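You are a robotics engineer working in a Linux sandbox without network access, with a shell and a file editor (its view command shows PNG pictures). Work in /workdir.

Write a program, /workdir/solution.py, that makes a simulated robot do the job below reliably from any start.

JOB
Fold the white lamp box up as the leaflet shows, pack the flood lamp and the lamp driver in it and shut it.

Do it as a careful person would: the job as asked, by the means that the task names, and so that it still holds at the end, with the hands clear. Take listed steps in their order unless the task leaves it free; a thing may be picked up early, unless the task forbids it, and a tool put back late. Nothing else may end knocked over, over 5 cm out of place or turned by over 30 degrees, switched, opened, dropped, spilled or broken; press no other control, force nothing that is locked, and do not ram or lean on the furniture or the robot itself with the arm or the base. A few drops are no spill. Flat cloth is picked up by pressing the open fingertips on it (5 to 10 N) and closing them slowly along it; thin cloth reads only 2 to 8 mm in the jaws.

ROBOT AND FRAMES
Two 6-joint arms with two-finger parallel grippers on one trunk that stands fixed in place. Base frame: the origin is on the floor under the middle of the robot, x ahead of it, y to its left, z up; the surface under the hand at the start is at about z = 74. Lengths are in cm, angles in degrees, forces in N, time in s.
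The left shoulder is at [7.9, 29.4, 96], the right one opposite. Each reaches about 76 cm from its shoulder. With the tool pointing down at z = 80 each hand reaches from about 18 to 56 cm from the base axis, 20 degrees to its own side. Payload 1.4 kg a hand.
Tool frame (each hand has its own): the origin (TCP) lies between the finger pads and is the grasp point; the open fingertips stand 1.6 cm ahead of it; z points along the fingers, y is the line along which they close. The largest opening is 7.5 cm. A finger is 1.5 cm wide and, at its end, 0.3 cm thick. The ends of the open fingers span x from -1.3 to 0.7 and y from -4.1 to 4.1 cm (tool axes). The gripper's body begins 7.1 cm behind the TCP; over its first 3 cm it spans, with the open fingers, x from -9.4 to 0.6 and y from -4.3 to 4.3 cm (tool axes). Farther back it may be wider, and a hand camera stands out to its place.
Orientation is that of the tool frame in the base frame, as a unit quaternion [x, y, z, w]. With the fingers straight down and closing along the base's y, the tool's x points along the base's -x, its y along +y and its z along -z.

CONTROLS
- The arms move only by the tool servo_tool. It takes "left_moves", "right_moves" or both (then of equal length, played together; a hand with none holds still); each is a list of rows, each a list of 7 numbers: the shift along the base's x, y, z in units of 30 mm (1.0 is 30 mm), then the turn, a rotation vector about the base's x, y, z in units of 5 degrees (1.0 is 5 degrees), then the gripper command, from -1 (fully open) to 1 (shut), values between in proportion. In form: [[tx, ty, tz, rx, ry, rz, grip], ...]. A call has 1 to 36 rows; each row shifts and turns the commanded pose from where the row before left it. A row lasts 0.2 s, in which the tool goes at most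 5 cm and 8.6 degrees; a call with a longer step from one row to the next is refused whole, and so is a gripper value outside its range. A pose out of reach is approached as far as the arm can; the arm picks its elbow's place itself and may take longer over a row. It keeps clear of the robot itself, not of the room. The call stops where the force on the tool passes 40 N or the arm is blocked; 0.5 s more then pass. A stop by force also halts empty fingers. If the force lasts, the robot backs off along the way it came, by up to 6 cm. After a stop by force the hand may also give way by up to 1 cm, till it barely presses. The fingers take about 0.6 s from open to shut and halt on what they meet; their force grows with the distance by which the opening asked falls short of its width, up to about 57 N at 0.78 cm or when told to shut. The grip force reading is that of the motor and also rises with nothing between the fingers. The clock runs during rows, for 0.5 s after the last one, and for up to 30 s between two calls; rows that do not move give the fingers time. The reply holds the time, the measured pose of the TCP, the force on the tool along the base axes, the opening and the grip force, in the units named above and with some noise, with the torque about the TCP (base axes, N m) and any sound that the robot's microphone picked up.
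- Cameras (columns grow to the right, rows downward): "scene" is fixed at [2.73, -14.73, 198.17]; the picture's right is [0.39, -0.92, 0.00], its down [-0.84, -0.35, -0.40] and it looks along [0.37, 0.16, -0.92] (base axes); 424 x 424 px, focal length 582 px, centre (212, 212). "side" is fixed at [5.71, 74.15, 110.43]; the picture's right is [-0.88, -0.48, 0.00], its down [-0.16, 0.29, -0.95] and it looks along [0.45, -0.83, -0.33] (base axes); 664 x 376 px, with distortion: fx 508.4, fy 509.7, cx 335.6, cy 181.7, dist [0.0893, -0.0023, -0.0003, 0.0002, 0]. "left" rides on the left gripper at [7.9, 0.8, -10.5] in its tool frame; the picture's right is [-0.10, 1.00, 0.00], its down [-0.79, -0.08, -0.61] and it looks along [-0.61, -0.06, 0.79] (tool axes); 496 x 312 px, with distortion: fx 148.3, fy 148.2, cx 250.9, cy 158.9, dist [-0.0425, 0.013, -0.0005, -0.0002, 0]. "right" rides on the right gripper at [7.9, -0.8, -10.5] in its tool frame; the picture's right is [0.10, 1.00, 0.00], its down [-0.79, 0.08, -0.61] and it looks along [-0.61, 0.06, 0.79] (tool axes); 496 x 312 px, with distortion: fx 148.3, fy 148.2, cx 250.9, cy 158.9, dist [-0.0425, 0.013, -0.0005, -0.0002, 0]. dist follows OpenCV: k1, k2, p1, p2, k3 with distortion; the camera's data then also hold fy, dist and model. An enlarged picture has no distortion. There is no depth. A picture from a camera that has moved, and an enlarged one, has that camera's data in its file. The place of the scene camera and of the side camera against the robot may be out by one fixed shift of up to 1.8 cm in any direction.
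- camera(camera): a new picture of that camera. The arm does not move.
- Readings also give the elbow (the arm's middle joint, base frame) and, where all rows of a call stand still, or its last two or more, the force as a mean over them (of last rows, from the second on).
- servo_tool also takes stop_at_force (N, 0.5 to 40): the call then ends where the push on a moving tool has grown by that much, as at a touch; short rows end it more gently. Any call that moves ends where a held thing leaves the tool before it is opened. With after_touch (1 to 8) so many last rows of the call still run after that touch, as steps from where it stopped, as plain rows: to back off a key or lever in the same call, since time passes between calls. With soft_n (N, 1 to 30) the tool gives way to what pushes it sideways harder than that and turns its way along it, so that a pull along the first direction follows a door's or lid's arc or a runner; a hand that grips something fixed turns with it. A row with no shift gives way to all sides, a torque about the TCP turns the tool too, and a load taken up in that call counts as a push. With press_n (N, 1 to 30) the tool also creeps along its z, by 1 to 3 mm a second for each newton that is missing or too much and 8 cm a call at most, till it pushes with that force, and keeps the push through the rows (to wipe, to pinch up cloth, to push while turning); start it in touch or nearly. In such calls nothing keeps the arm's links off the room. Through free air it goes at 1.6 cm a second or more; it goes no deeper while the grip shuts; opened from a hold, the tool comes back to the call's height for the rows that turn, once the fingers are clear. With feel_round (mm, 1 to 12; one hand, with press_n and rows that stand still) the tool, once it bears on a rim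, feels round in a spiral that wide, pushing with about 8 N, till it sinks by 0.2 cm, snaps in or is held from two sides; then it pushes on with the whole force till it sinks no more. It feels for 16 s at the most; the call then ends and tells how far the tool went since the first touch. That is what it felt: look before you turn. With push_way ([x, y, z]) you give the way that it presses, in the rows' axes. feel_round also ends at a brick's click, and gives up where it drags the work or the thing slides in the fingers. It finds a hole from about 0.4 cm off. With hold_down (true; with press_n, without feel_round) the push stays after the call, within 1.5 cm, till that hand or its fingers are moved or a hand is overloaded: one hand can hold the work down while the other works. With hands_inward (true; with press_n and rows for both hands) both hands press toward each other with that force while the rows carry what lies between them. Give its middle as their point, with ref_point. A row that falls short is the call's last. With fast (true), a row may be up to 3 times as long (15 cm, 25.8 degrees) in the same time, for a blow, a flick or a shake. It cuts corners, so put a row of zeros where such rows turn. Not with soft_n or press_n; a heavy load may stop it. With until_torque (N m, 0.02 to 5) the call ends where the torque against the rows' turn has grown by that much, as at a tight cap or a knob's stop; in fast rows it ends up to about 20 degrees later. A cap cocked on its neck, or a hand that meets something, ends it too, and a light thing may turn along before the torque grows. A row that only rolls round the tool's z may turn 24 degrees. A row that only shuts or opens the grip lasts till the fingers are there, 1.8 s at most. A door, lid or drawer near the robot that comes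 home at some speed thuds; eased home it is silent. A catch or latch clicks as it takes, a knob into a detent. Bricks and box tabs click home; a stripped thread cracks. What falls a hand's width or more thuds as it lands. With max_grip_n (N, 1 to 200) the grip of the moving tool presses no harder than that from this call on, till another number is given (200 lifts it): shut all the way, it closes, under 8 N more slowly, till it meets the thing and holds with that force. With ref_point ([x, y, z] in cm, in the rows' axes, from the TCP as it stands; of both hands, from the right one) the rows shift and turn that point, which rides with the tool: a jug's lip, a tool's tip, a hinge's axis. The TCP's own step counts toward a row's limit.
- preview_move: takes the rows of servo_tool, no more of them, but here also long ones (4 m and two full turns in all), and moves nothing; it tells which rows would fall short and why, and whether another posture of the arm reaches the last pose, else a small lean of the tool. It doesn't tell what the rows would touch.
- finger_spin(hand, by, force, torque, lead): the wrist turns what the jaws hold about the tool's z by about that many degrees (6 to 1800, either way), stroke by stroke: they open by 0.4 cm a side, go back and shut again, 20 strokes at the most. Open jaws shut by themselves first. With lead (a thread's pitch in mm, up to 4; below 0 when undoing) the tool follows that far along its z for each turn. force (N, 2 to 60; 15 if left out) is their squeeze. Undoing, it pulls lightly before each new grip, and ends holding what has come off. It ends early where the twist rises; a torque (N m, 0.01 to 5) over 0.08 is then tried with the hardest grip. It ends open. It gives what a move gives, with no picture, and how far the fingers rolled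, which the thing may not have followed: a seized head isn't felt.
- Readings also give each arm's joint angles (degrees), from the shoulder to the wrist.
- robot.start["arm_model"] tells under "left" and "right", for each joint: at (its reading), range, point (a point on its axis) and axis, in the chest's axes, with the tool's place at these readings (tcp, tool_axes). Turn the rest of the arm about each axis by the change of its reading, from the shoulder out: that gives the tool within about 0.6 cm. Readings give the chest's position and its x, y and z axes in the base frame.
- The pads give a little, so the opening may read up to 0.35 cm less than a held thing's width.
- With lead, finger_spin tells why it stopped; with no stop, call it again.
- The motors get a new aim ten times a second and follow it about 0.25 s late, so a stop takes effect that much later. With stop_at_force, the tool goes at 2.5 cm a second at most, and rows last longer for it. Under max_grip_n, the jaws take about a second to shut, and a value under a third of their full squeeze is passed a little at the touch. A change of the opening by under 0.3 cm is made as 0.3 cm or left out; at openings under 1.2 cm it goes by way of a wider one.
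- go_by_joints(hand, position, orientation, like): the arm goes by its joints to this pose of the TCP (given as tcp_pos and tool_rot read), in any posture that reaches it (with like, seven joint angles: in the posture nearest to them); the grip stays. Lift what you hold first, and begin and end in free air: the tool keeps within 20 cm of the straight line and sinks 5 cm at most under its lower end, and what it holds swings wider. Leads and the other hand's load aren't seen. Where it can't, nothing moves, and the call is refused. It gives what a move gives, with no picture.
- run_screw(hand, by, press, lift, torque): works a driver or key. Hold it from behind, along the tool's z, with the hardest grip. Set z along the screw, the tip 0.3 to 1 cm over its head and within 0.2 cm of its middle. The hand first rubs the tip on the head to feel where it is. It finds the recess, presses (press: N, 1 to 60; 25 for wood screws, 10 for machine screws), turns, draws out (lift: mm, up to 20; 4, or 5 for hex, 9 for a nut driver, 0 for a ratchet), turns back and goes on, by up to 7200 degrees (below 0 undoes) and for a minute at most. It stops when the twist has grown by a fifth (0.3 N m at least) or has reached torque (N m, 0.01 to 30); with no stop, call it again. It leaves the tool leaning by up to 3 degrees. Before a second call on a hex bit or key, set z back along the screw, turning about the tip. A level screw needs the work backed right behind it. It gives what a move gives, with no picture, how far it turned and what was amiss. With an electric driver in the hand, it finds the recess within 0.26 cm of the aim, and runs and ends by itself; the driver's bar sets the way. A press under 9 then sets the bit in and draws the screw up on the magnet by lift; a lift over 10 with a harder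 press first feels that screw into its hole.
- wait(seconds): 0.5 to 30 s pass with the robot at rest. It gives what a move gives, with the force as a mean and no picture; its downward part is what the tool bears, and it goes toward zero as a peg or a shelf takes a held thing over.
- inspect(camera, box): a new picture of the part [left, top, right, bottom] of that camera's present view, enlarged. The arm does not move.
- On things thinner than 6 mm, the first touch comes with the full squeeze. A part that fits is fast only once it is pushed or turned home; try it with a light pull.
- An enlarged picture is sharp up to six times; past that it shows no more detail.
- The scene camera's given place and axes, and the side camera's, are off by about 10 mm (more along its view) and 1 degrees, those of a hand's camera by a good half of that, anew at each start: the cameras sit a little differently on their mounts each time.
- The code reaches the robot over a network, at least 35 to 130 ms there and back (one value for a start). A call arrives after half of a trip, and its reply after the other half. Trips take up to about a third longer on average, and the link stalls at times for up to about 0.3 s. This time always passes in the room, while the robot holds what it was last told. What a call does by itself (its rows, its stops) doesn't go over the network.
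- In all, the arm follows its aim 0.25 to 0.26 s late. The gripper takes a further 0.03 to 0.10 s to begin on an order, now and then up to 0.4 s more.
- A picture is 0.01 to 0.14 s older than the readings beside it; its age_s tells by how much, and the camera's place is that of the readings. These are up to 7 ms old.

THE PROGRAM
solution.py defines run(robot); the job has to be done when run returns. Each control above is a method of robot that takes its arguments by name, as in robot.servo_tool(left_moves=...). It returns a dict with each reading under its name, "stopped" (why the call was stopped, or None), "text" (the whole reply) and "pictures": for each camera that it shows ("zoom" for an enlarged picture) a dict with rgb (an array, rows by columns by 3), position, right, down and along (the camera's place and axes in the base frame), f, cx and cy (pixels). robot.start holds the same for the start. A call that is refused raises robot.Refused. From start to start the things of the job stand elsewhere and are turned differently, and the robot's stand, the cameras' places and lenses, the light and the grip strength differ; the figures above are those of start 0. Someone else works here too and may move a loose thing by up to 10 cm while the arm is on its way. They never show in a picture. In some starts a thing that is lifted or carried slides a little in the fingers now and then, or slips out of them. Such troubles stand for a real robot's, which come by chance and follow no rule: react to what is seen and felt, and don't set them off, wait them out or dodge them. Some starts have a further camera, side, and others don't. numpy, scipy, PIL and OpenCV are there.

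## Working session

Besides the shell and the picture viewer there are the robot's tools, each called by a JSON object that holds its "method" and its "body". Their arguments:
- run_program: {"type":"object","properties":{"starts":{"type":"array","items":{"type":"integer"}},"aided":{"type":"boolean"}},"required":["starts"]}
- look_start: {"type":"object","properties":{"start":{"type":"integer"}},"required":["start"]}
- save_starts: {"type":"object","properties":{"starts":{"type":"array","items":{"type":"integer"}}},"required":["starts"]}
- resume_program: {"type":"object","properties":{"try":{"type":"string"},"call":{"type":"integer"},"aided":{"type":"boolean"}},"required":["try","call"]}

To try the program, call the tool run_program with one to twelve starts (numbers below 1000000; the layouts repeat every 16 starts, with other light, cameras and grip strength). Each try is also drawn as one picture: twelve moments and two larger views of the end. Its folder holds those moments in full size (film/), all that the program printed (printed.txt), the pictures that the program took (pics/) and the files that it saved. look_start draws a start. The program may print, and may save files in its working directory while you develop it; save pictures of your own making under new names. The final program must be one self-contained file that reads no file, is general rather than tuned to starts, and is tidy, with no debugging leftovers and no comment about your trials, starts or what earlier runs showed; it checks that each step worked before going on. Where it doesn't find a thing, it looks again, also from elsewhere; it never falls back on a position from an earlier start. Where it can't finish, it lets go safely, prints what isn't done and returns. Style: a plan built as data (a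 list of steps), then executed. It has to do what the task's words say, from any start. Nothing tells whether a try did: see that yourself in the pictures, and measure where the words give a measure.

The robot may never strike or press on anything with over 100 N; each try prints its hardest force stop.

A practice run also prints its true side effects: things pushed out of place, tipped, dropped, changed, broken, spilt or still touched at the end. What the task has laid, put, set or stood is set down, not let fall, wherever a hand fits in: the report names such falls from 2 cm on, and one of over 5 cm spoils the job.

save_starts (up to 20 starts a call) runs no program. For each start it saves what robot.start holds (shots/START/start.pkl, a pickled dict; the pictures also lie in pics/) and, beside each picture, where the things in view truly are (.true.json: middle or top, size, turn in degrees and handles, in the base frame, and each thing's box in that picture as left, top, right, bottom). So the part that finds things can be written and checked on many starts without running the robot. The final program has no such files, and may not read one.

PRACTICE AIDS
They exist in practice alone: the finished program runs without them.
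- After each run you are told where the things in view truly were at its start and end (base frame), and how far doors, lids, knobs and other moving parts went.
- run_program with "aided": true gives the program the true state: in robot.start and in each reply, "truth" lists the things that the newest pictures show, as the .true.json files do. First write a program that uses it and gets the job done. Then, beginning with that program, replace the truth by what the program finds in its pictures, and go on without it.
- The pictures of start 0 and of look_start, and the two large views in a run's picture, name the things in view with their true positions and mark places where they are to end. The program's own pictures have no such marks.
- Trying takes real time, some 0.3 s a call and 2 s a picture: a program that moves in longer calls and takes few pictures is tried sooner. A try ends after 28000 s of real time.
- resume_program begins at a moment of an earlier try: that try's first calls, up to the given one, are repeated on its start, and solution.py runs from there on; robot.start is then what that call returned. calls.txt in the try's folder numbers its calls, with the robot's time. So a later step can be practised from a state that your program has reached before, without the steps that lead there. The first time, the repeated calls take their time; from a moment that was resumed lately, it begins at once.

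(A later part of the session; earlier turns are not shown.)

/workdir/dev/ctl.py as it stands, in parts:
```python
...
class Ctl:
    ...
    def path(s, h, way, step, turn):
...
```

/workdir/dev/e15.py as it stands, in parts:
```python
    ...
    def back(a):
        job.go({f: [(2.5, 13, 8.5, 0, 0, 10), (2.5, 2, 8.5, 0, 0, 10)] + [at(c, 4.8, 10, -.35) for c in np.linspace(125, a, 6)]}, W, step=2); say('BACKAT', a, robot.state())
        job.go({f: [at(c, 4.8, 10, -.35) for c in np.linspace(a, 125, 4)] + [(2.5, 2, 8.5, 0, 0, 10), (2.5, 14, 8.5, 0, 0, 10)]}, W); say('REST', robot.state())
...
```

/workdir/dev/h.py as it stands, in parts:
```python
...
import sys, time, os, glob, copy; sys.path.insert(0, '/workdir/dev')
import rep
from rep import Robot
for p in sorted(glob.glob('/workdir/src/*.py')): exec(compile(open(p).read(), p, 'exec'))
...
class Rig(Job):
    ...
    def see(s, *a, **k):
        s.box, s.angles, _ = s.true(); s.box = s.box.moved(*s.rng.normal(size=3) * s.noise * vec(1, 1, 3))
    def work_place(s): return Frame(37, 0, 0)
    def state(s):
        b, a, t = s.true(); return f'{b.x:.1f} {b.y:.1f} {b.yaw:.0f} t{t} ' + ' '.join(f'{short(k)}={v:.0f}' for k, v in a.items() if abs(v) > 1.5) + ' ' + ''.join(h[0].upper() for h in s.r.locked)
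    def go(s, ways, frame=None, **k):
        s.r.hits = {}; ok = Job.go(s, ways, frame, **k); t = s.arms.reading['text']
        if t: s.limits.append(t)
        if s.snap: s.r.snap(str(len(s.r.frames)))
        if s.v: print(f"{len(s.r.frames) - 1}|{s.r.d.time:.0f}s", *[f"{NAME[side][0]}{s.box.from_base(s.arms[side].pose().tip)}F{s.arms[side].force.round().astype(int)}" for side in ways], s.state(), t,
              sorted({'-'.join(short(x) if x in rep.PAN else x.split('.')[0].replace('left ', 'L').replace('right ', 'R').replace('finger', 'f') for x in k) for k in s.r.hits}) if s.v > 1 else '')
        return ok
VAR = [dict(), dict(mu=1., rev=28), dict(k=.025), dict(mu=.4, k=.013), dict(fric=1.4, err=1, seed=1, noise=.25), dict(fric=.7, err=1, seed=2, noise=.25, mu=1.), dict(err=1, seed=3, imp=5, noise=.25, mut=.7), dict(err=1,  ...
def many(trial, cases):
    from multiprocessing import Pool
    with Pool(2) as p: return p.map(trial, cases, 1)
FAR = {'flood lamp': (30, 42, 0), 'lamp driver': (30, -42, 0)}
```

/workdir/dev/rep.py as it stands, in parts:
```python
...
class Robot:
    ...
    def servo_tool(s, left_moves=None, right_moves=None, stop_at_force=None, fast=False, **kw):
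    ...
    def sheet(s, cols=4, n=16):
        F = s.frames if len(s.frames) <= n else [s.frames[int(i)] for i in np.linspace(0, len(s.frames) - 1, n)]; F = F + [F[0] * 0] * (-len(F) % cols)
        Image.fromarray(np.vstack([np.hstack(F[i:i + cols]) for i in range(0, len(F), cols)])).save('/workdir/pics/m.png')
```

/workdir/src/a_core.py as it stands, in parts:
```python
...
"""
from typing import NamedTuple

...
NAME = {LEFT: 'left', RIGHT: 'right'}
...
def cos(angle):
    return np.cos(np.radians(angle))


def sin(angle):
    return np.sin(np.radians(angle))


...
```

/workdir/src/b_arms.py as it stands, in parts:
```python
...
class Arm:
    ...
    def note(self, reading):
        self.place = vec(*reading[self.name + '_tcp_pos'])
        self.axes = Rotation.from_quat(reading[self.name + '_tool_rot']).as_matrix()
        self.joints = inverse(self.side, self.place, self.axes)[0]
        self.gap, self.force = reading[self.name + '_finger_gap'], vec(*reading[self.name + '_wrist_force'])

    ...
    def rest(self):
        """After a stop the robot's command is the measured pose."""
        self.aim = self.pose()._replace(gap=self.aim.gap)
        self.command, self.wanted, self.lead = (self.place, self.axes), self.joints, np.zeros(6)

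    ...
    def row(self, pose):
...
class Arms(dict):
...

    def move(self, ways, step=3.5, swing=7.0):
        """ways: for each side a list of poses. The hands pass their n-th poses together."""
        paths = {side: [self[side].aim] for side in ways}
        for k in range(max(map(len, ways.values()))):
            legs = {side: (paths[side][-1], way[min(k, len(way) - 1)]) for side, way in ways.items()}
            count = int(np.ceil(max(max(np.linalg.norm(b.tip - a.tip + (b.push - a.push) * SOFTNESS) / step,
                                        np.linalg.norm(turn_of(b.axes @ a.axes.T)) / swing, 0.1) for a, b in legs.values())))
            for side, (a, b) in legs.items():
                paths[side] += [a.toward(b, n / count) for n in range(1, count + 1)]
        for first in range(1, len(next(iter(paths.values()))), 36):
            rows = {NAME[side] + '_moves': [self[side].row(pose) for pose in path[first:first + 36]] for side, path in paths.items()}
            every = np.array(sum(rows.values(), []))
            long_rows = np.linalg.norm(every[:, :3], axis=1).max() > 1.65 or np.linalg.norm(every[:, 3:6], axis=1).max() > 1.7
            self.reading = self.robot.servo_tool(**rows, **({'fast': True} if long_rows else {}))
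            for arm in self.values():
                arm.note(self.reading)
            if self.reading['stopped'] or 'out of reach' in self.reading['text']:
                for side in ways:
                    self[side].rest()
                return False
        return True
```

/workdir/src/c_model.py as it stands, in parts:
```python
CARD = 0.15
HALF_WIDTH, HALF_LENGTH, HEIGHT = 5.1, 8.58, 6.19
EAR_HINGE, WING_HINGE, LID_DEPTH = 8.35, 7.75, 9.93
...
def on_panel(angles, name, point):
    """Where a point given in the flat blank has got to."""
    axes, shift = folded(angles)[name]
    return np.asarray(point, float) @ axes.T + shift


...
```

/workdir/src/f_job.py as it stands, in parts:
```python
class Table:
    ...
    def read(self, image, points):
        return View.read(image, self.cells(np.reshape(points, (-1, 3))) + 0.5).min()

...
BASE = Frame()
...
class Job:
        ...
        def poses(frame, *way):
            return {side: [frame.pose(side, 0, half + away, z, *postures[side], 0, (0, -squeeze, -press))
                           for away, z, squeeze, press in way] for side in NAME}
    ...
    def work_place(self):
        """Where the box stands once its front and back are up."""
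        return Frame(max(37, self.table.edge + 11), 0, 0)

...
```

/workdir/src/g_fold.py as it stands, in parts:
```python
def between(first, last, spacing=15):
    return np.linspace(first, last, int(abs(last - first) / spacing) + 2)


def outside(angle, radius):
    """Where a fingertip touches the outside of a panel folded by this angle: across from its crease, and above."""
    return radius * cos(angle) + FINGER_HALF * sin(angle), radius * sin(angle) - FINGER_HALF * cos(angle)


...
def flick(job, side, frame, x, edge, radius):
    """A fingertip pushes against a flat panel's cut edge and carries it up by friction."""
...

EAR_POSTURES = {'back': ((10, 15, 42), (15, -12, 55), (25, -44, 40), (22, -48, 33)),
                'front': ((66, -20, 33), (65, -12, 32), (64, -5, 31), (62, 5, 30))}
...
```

```bash
cd /workdir
python - <<'EOF'
s=open('src/g_fold.py').read()
i=s.index("EAR_POSTURES =")
s=s[:i]+'''EAR_POSTURES = {'back': ((25, 12, 45), (20, -12, 55), (25, -44, 40), (22, -48, 33)),
                'front': ((66, -20, 33), (65, -12, 32), (64, -5, 31), (62, 5, 30))}
WALL_SIGN = {'back': 1, 'front': -1}
FLOOR_HOLD = (0, -22, 16)
ROW = ('outer', 'top', 'inner')


def hold_floor(job, side):
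    """A fingertip pins the floor, and the finger keeps the front wall from leaning in."""
    job.go({side: [(-3.5, 4.5, 12, *FLOOR_HOLD), (-2.6, 3, 6, *FLOOR_HOLD), (-2.2, 1.8, 1, *FLOOR_HOLD)], -side: [(-3, 22, 13, 0, -25, 15)]})
    job.go({side: [(-2.2, 1.5, CARD, *FLOOR_HOLD, 0, (0, 0, -force)) for force in (0, 15)]}, step=0.45)
    job.see()


def leave_floor(job, side):
    job.go({side: [(-2.2, 1.5, 1, *FLOOR_HOLD), (-2.6, 3, 6, *FLOOR_HOLD), (-3.5, 4.5, 15, *FLOOR_HOLD), (-3, 21, 16, 0, -25, 25)]})


def fold_ear(job, side, wall):
    """A fingertip takes an ear far round its upright crease, and lets it spring back."""
    name, sign = f'{NAME[side]} {wall} ear', WALL_SIGN[wall]

    def pose(angle, force=0.0, radius=3.2, off=0.0):
        angles = {**job.angles, f'left {wall} ear': angle, wall: np.interp(angle, (90, 150), (job.angles[wall], min(job.angles[wall], 72)))}
        tip = on_panel(angles, f'left {wall} ear', (sign * (HALF_WIDTH + 1.3), EAR_HINGE + radius, -0.35 - off))
        posture = [np.interp(angle, (0, 45, 90, 150), values) for values in zip(*EAR_POSTURES[wall])]
        return (*tip, *posture, 0, (-sign * force * cos(angle), -force * sin(angle), 0))
    start = min(job.angles[name], 90)
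    entry = pose(start, 0, 7, 1.5)
    job.go({side: [(entry[0], max(entry[1], 16), 9, *entry[3:]), entry, pose(start, 0, 3.2, 1.2)]})
    job.go({side: [pose(angle, np.interp(angle, (0, 150), (1, 2.5))) for angle in between(start, 158)] + [pose(158, 2.5)] * 14}, step=1.2)
    job.go({side: [pose(angle) for angle in between(150, 70, 20)] + [(pose(70)[0], 15, 6, *pose(70)[3:])]}, step=2)
    job.see()


def right_wall(job, side, wall):
    """Pushes the front or back wall upright, from outside, near its end."""
    posture = (25, 10, 58) if wall == 'back' else (66, -25, 40)

    def pose(angle, y, force=0.0):
        across, z = outside(angle, 3.6)
        return WALL_SIGN[wall] * (HALF_WIDTH + across + 0.3), y, z, *posture, 0, (-WALL_SIGN[wall] * force, 0, 0)
    start = job.angles[wall] - 22
    job.go({side: [(pose(start, 0)[0] * 1.2, 22, 12, *posture), pose(start, 14), pose(start, 6.8)]})
    job.go({side: [pose(angle, 6.8, 1.5) for angle in between(start, 95)] + [pose(95, 6.8, 1.5)] * 3}, step=1)
    job.go({side: [pose(60, 6.8), pose(60, 14), (pose(60, 0)[0] * 1.2, 22, 14, *posture)]}, step=2.5)
    job.see()


def crease_inner(job, side):
    """Lifts the inner wall off the table and lays it over on the outer wall, so that it stays bent."""
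    def pose(angle, force):
        across, z = outside(angle, 3.8)
        slant = np.interp(angle, (0, 90, 120, 180), (150, 60, 30, 0))
        return (0, 15.1 + across, z + 0.3, 0, -20, np.interp(angle, (40, 90, 130, 170), (50, 35, 30, 20)), 0, (0, -force * sin(slant), -force * cos(slant)))
    for _ in range(5):
        if job.angles[f'{NAME[side]} inner'] > 15:
            break
        flick(job, side, job.box, -2.5, 21.15, 5.9)
        job.see()
    job.go({side: [(0, 23, 3, 0, -20, 50)] + [pose(angle, 1) for angle in between(12, 165)]}, step=1.5)
    job.go({side: [pose(178, 6)]}, step=0.5)
    job.go({side: [pose(angle, 0) for angle in between(170, 50, 20)] + [(0, 20.5, 9, 0, -25, 30)]}, step=1.5)
    job.see()


def raise_outer(job, side):
    """Takes the bent inner wall by its end and lifts the outer wall by it."""
    def pose(outer, lean, gap, radius=4.2, pull=0.0):
        return (0, HALF_LENGTH + 6.65 * cos(outer) - radius * sin(lean), 6.65 * sin(outer) + radius * cos(lean), 0, -25, -lean, gap,
                (0, -pull * sin(outer), pull * cos(outer)))
    lean = np.clip(sum(job.angles[f'{NAME[side]} {part}'] for part in ROW) - 90, -10, 12)
    job.go({side: [pose(0, lean, 4.5, 9), pose(0, lean, 4.5)] + [pose(0, lean, gap) for gap in (3, 2, 1, 0, 0)]}, step=2)
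    job.go({side: [pose(outer, 12, 0, pull=1.5) for outer in between(8, 68, 10)] + [pose(68, 12, 0, pull=1.5)] * 3 + [pose(outer, 14, 0) for outer in (55, 42, 32)]}, step=1.5)
    job.go({side: [pose(32, 14, gap) for gap in (2, 4, 5, 5)] + [pose(32, 14, 5, 8.5), (0, 19, 14, 0, -25, 25, 7)]}, step=2)
    job.see()


def straddle(outer, gap, out, push=0.0):
    """The pose of an open hand whose outer fingertip is at outer, given as (y, z)."""
    return 0, outer[0] - gap / 2 * cos(out), outer[1] + gap / 2 * sin(out), 0, -25, out, gap, (0, -push, 0)


def roll_side(job, side):
    """The outer fingertip takes the outer wall upright, then the inner one rolls the inner wall down over the ears."""
    def against(angle):
        return HALF_LENGTH + 4.3 * cos(angle) + 0.1, 4.3 * sin(angle)
    job.go({side: [straddle((19, 4), 7.4, 50), straddle((16.5, 1.2), 7.4, 55), straddle(against(14), 7.4, 55)]}, step=2.5)
    job.go({side: [straddle(against(angle), 7.4, np.interp(angle, (30, 90), (55, 48)), 1.5) for angle in between(14, 90)]}, step=1.2)
    job.go({side: [straddle((8.65, z), gap, out, 1.5) for z, gap, out in (
        (4.3, 6, 45), (4.2, 4.8, 36), (4, 4.2, 25), (3.6, 3.6, 14), (3.2, 2.9, 6), (2.8, 2.2, 2), (2.4, 1.5, 0))]}, step=0.6, swing=4)
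    job.go({side: [(0, 8.35, 2.2, 0, -25, 0, gap) for gap in (1.3, 0, 0, 0, 0)]})
    job.see()


def leave_wall(job, side):
    job.go({side: [(0, 8.35, 2.4, 0, -25, 0, 3)] * 3 + [(-3, 8.35, 9, 0, -25, 0, 3), (-3, 18, 11, 0, -25, 15)]}, step=2)
    job.see()
'''
open('src/g_fold.py','w').write(s)
s=open('src/b_arms.py').read()
i=s.index("        for first in range(1, len(next")
s=s[:i]+'''        first = 1
        while first < len(next(iter(paths.values()))):
            rows = {NAME[side] + '_moves': [self[side].row(pose) for pose in path[first:first + 36]] for side, path in paths.items()}
            every = np.array(sum(rows.values(), []))
            long_rows = np.linalg.norm(every[:, :3], axis=1).max() > 1.65 or np.linalg.norm(every[:, 3:6], axis=1).max() > 1.7
            self.reading = self.robot.servo_tool(**rows, **({'fast': True} if long_rows else {}))
            for arm in self.values():
                arm.note(self.reading)
            if not self.reading['stopped'] and 'out of reach' not in self.reading['text']:
                first += 36
                continue
            for side in ways:
                self[side].rest()
            slipped = re.search(r'row (\\d+).*left the tool', self.reading['text'])
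            if carrying or not slipped:
                return False
            first += int(slipped[1])
        return True
'''
s=s.replace('def move(self, ways, step=3.5, swing=7.0):\n        """ways: for each side a list of poses. The hands pass their n-th poses together."""',
 'def move(self, ways, step=3.5, swing=7.0, carrying=False):\n        """ways: for each side a list of poses. The hands pass their n-th poses together.\n\n        Card that slides out from between the fingers ends the move only if something is being carried.\n        """')
open('src/b_arms.py','w').write(s)
s=open('src/a_core.py').read()
s=s.replace("from typing import NamedTuple","import re\nfrom typing import NamedTuple")
open('src/a_core.py','w').write(s)
EOF
sed -i 's/return Frame(max(37, self.table.edge + 11), 0, 0)/return Frame(max(38, self.table.edge + 11), 0, 0)/' src/f_job.py; sed -i 's/def work_place(s): return Frame(37, 0, 0)/def work_place(s): return Frame(38, 0, 0)/' dev/h.py
cat > /tmp/r5.py <<'EOF'
exec(open('/workdir/dev/h.py').read())
A={'front':91,'back':86,'lid':1,'left front ear':-9,'right front ear':-9}
def walls(g,s):
    for w in ('back','front'):
        if g.angles[w]<80: right_wall(g,s,w)
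def trial(P,v=0):
    g=Rig(v,yaw=0,x=38,y=0,snap=v,angles=A,**{**P,**FAR}); g.r.VIEW=dict(az=175,el=25,at=(0,0,6),half=22); g.go({1:[(32,22,12)],-1:[(32,22,12)]},BASE)
    hold_floor(g,-1); fold_ear(g,1,'back'); fold_ear(g,1,'front'); leave_floor(g,-1)
    hold_floor(g,1); fold_ear(g,-1,'back'); fold_ear(g,-1,'front'); a=g.state(); walls(g,-1); crease_inner(g,-1); raise_outer(g,-1); leave_floor(g,1)
    hold_floor(g,-1); crease_inner(g,1); raise_outer(g,1); b=g.state(); walls(g,1); roll_side(g,1); leave_floor(g,-1); roll_side(g,-1); leave_wall(g,1); leave_wall(g,-1)
    return g if v else (a,'\n   ',b,'\n   ',g.state(),round(g.r.d.time),g.limits[:1])
if len(sys.argv)>1:
    for r in many(trial,VAR): print(*r)
else: trial({},2).r.sheet(4,12)
EOF
python /tmp/r5.py | sed 's/ t0//; s/front=/f=/; s/back=/b=/; s/.box-[RL]f-*1.,* *//' | cut -c1-230 | awk 'NR>2'
```

```text
2|6s r[-2.3 -1.7  0.4]F[ 0  0 19] 38.0 0.0 0 f=84 b=84 lfe=-9 rfe=-9   []
3|9s l[ 6.7 11.6  1.3]F[0 0 1] 38.0 0.0 0 f=84 b=83 lfe=-9 rfe=-9   ['Lf1-table', ]
4|16s l[4.2 5.2 2.2]F[-2 -1  3] 38.0 -0.0 -0 f=84 b=58 lfe=-9 lbe=150 rfe=-9   ['Lf1-table', 'lbe-Lf-1', 'lbe-Lf1']
5|19s l[ 2.5 15.   5.9]F[0 0 0] 38.0 -0.0 -0 f=84 b=73 lfe=-9 lbe=85 rfe=-9   ['lbe-Lf-1']
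6|22s l[-7.4 11.3  1.2]F[0 0 0] 38.0 -0.0 -0 f=84 b=73 lfe=-9 lbe=85 rfe=-9   []
7|27s l[-4.4  6.   1.7]F[3 1 1] 38.0 -0.1 0 f=73 b=73 lfe=165 lbe=85 rfe=-9   ['Lf-1-lfe', 'Lf1-lfe', 'fw-Rslide-1']
8|30s l[-2.3 15.   5.9]F[0 0 0] 38.0 -0.1 0 f=77 b=73 lfe=94 lbe=85 rfe=-9   ['Lf-1-lfe', 'Lf1-lfe', ]
9|33s r[ -2.9 -21.   16. ]F[0 0 0] 38.0 -0.1 0 f=77 b=73 lfe=94 lbe=85 rfe=-9   []
10|36s l[-2.3  1.8  1. ]F[0 0 0] r[ -3.  -22.   13.1]F[0 0 0] 38.0 -0.1 0 f=77 b=73 lfe=94 lbe=85 rfe=-9   []
11|38s l[-2.3  1.7  0.4]F[ 0  0 18] 38.0 -0.1 0 f=77 b=73 lfe=94 lbe=85 rfe=-9   []
12|41s r[  7.1 -11.6   1.2]F[ 0 -1  2] 38.0 -0.1 0 f=77 b=75 lfe=94 lbe=85 rfe=-9   ['Rf-1-table', ]
13|48s r[ 4.4 -5.3  2.4]F[-2 -1  1] 38.0 -0.0 0 f=77 b=57 lfe=93 lbe=85 rfe=-9 rbe=149   ['Rf-1-table', 'rbe-Rf-1', 'rbe-Rf1']
14|51s r[  2.8 -15.    6. ]F[0 0 0] 38.0 -0.0 0 f=77 b=74 lfe=93 lbe=85 rfe=-9 rbe=84   ['rbe-Rf-1', 'rbe-Rf1']
15|54s r[ -7.5 -11.3   0.9]F[0 0 0] 38.0 -0.0 0 f=78 b=75 lfe=93 lbe=85 rfe=-9 rbe=84   []
16|60s r[-4.6 -5.8  1.8]F[ 2 -1  2] 38.0 0.0 0 f=71 b=75 lfe=93 lbe=85 rfe=168 rbe=84   ['Rf-1-rfe', 'Rf1-rfe', ]
17|62s r[ -2.5 -15.    5.9]F[0 0 0] 38.0 0.0 0 f=75 b=75 lfe=93 lbe=85 rfe=95 rbe=84   ['Rf-1-rfe', 'Rf1-rfe', ]
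18|66s r[ 7.9 -7.1  3.1]F[-1 -1  2] 38.0 0.0 0 f=75 b=75 lfe=93 lbe=85 rfe=95 rbe=84  LIMIT right [-10.  74.  40.  97.  35.  -0.] wrist [ 54. -38.  93.] ['Rbody-table', ]
19|68s r[ 5.7 -6.9  3.4]F[ 2  0 -1] 38.0 0.0 0 f=75 b=92 lfe=93 lbe=85 rfe=95 rbe=84   ['Rbody-table', 'bw-Rf-1']
20|70s r[ 11.7 -22.5  12. ]F[0 0 0] 38.0 -0.0 0 f=75 b=78 lfe=93 lbe=85 rfe=95 rbe=84  LIMIT right [-10.  70.  42.  98.  37.  -1.] wrist [ 53. -38.  95.] ['bw-Rf-1']
21|73s r[-7.9 -6.8  2.7]F[0 0 0] 38.0 -0.0 0 f=75 b=75 lfe=93 lbe=85 rfe=95 rbe=84   []
22|75s r[-6.  -6.7  3.5]F[-3  0  2] 38.0 0.0 0 f=87 b=75 lfe=93 lbe=85 rfe=95 rbe=84   ['fw-Lslide1', 'fw-Rf1']
23|78s r[ -8.8 -22.   13.9]F[0 0 0] 38.0 0.0 0 f=87 b=75 lfe=93 lbe=85 rfe=95 rbe=84   ['fw-Lslide1', 'fw-Rf1']
24|81s r[ -2.6 -22.5   1.1]F[0 0 0] 38.0 0.0 0 f=87 b=75 lfe=93 lbe=85 rfe=95 rbe=84   []
25|84s r[ -2.6 -21.4   0. ]F[ -1 -11   7] 38.0 0.0 0 f=87 b=75 lfe=93 lbe=85 rfe=95 rbe=84   ['Rf1-riw', 'Rf1-table', ]
26|86s r[ -2.4 -16.6   5.6]F[0 0 0] 38.0 0.1 0 f=87 b=75 lfe=93 lbe=85 rfe=95 rbe=84 ri=22   ['Rf1-riw', 'Rf1-table', ]
27|88s r[ -2.6 -23.5   5. ]F[0 0 0] 38.0 0.1 0 f=87 b=75 lfe=93 lbe=85 rfe=95 rbe=84 ri=22   []
28|92s r[  0.2 -15.5   0.5]F[ 0 -8  1] 38.0 0.2 0 f=87 b=75 lfe=93 lbe=85 rfe=95 rbe=84 rt=13 ri=81   ['Rf1-riw', ]
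29|94s r[  0.2 -15.5   0.2]F[ -2 -10  19] 38.0 0.2 0 f=87 b=75 lfe=93 lbe=85 rfe=95 rbe=84 rt=13 ri=83   ['Rf-1-table', 'Rf1-riw', ]
30|97s r[  0.  -20.4   9. ]F[0 0 0] 38.0 0.2 0 f=87 b=75 lfe=93 lbe=85 rfe=95 rbe=84 ro=6 rt=4 ri=42   ['Rf-1-table', 'Rf1-riw', ]
31|99s r[ -0.  -16.    4.2]F[0 0 0] 38.0 0.2 0 f=87 b=75 lfe=93 lbe=85 rfe=95 rbe=84 ro=4 rt=3 ri=41   ['Rf-1-riw', ]
32|104s r[ -0.1 -13.1   7.6]F[0 0 0] 38.0 0.2 0 f=87 b=75 lfe=93 lbe=84 rfe=95 rbe=84 ro=4 rt=3 ri=41   []
33|107s r[ -0.  -19.1  13.9]F[0 0 0] 38.0 0.2 0 f=87 b=75 lfe=93 lbe=84 rfe=95 rbe=84 ro=4 rt=3 ri=41   []
34|109s l[-2.9 21.  16. ]F[0 0 0] 38.1 0.2 0 f=87 b=75 lfe=93 lbe=84 rfe=95 rbe=84 ro=4 rt=3 ri=41   []
35|112s r[-2.3 -1.9  1. ]F[0 0 0] l[-3.  22.  13.1]F[0 0 0] 38.1 0.2 0 f=84 b=75 lfe=93 lbe=84 rfe=95 rbe=84 ro=4 rt=3 ri=41   []
36|114s r[-2.3 -1.7  0.4]F[ 0  0 19] 38.0 0.2 0 f=84 b=75 lfe=93 lbe=84 rfe=95 rbe=84 ro=4 rt=3 ri=41   []
37|116s l[-2.6 22.5  1.1]F[0 0 0] 38.0 0.2 0 f=84 b=75 lfe=93 lbe=84 rfe=95 rbe=84 ro=4 rt=3 ri=41   []
38|119s l[-2.6 21.4  0. ]F[-1 12  6] 38.1 0.2 0 f=84 b=75 lfe=93 lbe=84 rfe=95 rbe=84 ro=4 rt=3 ri=41   ['Lf-1-liw', 'Lf-1-table', ]
39|121s l[-1.9 16.2  5.4]F[0 0 0] 38.1 0.1 0 f=84 b=75 lfe=93 lbe=84 li=15 rfe=95 rbe=84 ro=4 rt=3 ri=41   ['Lf-1-liw', 'Lf-1-table', ]
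40|123s l[-2.6 23.5  5. ]F[0 0 0] 38.1 0.1 0 f=84 b=75 lfe=93 lbe=84 li=15 rfe=95 rbe=84 ro=4 rt=3 ri=41   []
41|127s l[-0.2 11.6  1.4]F[0 0 0] 38.1 0.1 0 f=84 b=75 lfe=93 lbe=84 lt=-2 li=2 rfe=95 rbe=84 ro=4 rt=3 ri=41   ['Lf-1-liw', 'Lf1-liw', 'Lf1-table', ]
42|128s l[-0.9 11.9  0.4]F[0 1 9] 38.1 0.1 0 f=84 b=75 lfe=93 lbe=84 li=2 rfe=95 rbe=84 ro=4 rt=3 ri=41   ['Lf1-low', ]
43|132s l[ 0.1 20.4  9. ]F[0 0 0] 38.1 0.1 0 f=84 b=75 lfe=93 lbe=84 li=2 rfe=95 rbe=84 ro=4 rt=3 ri=41   ['Lf1-low', ]
44|134s l[-0.  16.   4.2]F[0 0 0] 38.1 0.1 0 f=84 b=75 lfe=93 lbe=84 li=2 rfe=95 rbe=84 ro=4 rt=3 ri=41   []
45|138s l[-0.1 13.1  7.6]F[0 0 0] 38.1 0.1 0 f=84 b=75 lfe=93 lbe=84 li=2 rfe=95 rbe=84 ro=4 rt=3 ri=41   []
46|142s l[-0.  19.1 13.9]F[0 0 0] 38.1 0.1 0 f=84 b=75 lfe=93 lbe=84 li=2 rfe=95 rbe=84 ro=4 rt=3 ri=41   []
47|145s l[8.  7.1 3.1]F[-1  1  2] 38.1 0.1 0 f=84 b=75 lfe=93 lbe=84 li=2 rfe=95 rbe=84 ro=4 rt=3 ri=41  LIMIT left [-10.  73.  41.  96.  35.  -0.] wrist [54. 38. 93.] ['Lbody-table', ]
48|147s l[5.6 6.9 3.4]F[2 1 0] 38.1 0.1 0 f=84 b=92 lfe=93 lbe=84 li=2 rfe=95 rbe=84 ro=3 rt=3 ri=41   ['Lbody-table', 'bw-Lf1']
49|150s l[11.5 22.4 12.2]F[0 0 0] 38.1 0.1 0 f=84 b=82 lfe=93 lbe=84 li=2 rfe=95 rbe=84 ro=3 rt=3 ri=41  LIMIT left [-10.  70.  43.  98.  37.  -0.] wrist [53. 38. 95.] ['bw-Lf1']
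50|152s l[-0.  10.7  4.1]F[0 0 0] 38.1 0.1 0 f=84 b=81 lfe=93 lbe=84 li=2 rfe=95 rbe=84 ro=3 rt=3 ri=41   []
51|154s l[-0.2  5.7  7.5]F[0 0 0] 38.1 0.1 0 f=84 b=81 lfe=93 lbe=87 li=2 rfe=95 rbe=83 ro=3 rt=3 ri=41   ['lbe-Lf1']
52|158s l[0.4 6.7 2.8]F[0 0 1] 38.1 0.1 0 f=84 b=80 lfe=89 lbe=85 li=2 rfe=95 rbe=83 ro=3 rt=3 ri=41   ['Lf1-lfe', ]
53|160s l[0.3 8.1 2.4]F[1 0 0] 38.1 0.1 0 f=84 b=80 lfe=79 lbe=84 li=2 rfe=95 rbe=83 ro=3 rt=3 ri=41   ['Lf1-lfe', 'lbe-Lf1']
54|162s r[ -2.9 -21.   16. ]F[0 0 0] 38.1 0.1 0 f=85 b=80 lfe=78 lbe=83 li=2 rfe=95 rbe=83 ro=3 rt=3 ri=41   ['Lf1-lfe', 'lbe-Lf1']
55|165s r[ -0.1 -10.8   4. ]F[0 0 0] 38.7 2.7 1 t1 f=85 b=78 lfe=77 lbe=83 li=2 rfe=95 rbe=83 ro=3 rt=3 ri=41   ['Lf1-lfe', 'Rf-1-riw', 'lbe-Lf1']
56|166s r[-0.2 -5.8  7.3]F[0 0 0] 39.0 7.2 -1 t9 f=85 b=78 lfe=77 lbe=83 lo=9 li=2 rfe=95 rbe=83 ro=4 rt=3 ri=41   ['Rf-1-riw']
57|170s r[ 0.4 -6.3  2.9]F[0 0 0] 39.0 9.5 -2 t2 f=85 b=78 lfe=77 lbe=83 lo=4 li=2 rfe=95 rbe=83 ro=15 rt=6 ri=52   ['Rf-1-riw', 'Rf1-riw']
58|172s r[ 0.1 -8.1  2.3]F[0 0 0] 38.0 7.0 1 t1 f=84 b=75 lfe=77 lbe=83 li=2 rfe=95 rbe=83 ro=14 rt=9 ri=66   ['Rf-1-riw', 'Rf1-riw']
59|175s l[-2.8 18.1 11.1]F[0 0 0] 37.7 6.7 1 t1 f=83 b=74 lfe=77 lbe=83 li=2 rfe=95 rbe=83 ro=13 rt=9 ri=68   ['Lf1-lfe', 'Rf-1-riw', 'Rf1-riw']
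60|179s r[ -3.1 -18.1  10.9]F[0 0 0] 36.9 14.1 -5 f=83 b=73 lfe=77 lbe=83 lo=4 li=4 rfe=95 rbe=83 ro=3 rt=3 ri=42   ['Rf-1-riw', 'Rf1-row']
```

```bash
cd /workdir && ls src dev && wc -l src/*.py
```

```text
dev:
base.py
build.py
clr.py
ctl.py
e1.py
e10.py
e11.py
e12.py
e13.py
e14.py
e15.py
e16.py
e17.py
e18.py
e19.py
e2.py
e20.py
e3.py
e4.py
e5.py
e6.py
e7.py
e8.py
e9.py
h.py
kin.py
mont.py
pnp.py
rep.py
tools.py
top.py
vw.py

src:
a_core.py
b_arms.py
c_model.py
d_view.py
d_witems.py
e_eyes.py
f_job.py
g_fold.py
   91 src/a_core.py
  130 src/b_arms.py
   85 src/c_model.py
  118 src/d_view.py
   43 src/d_witems.py
  115 src/e_eyes.py
  196 src/f_job.py
  208 src/g_fold.py
  986 total
```

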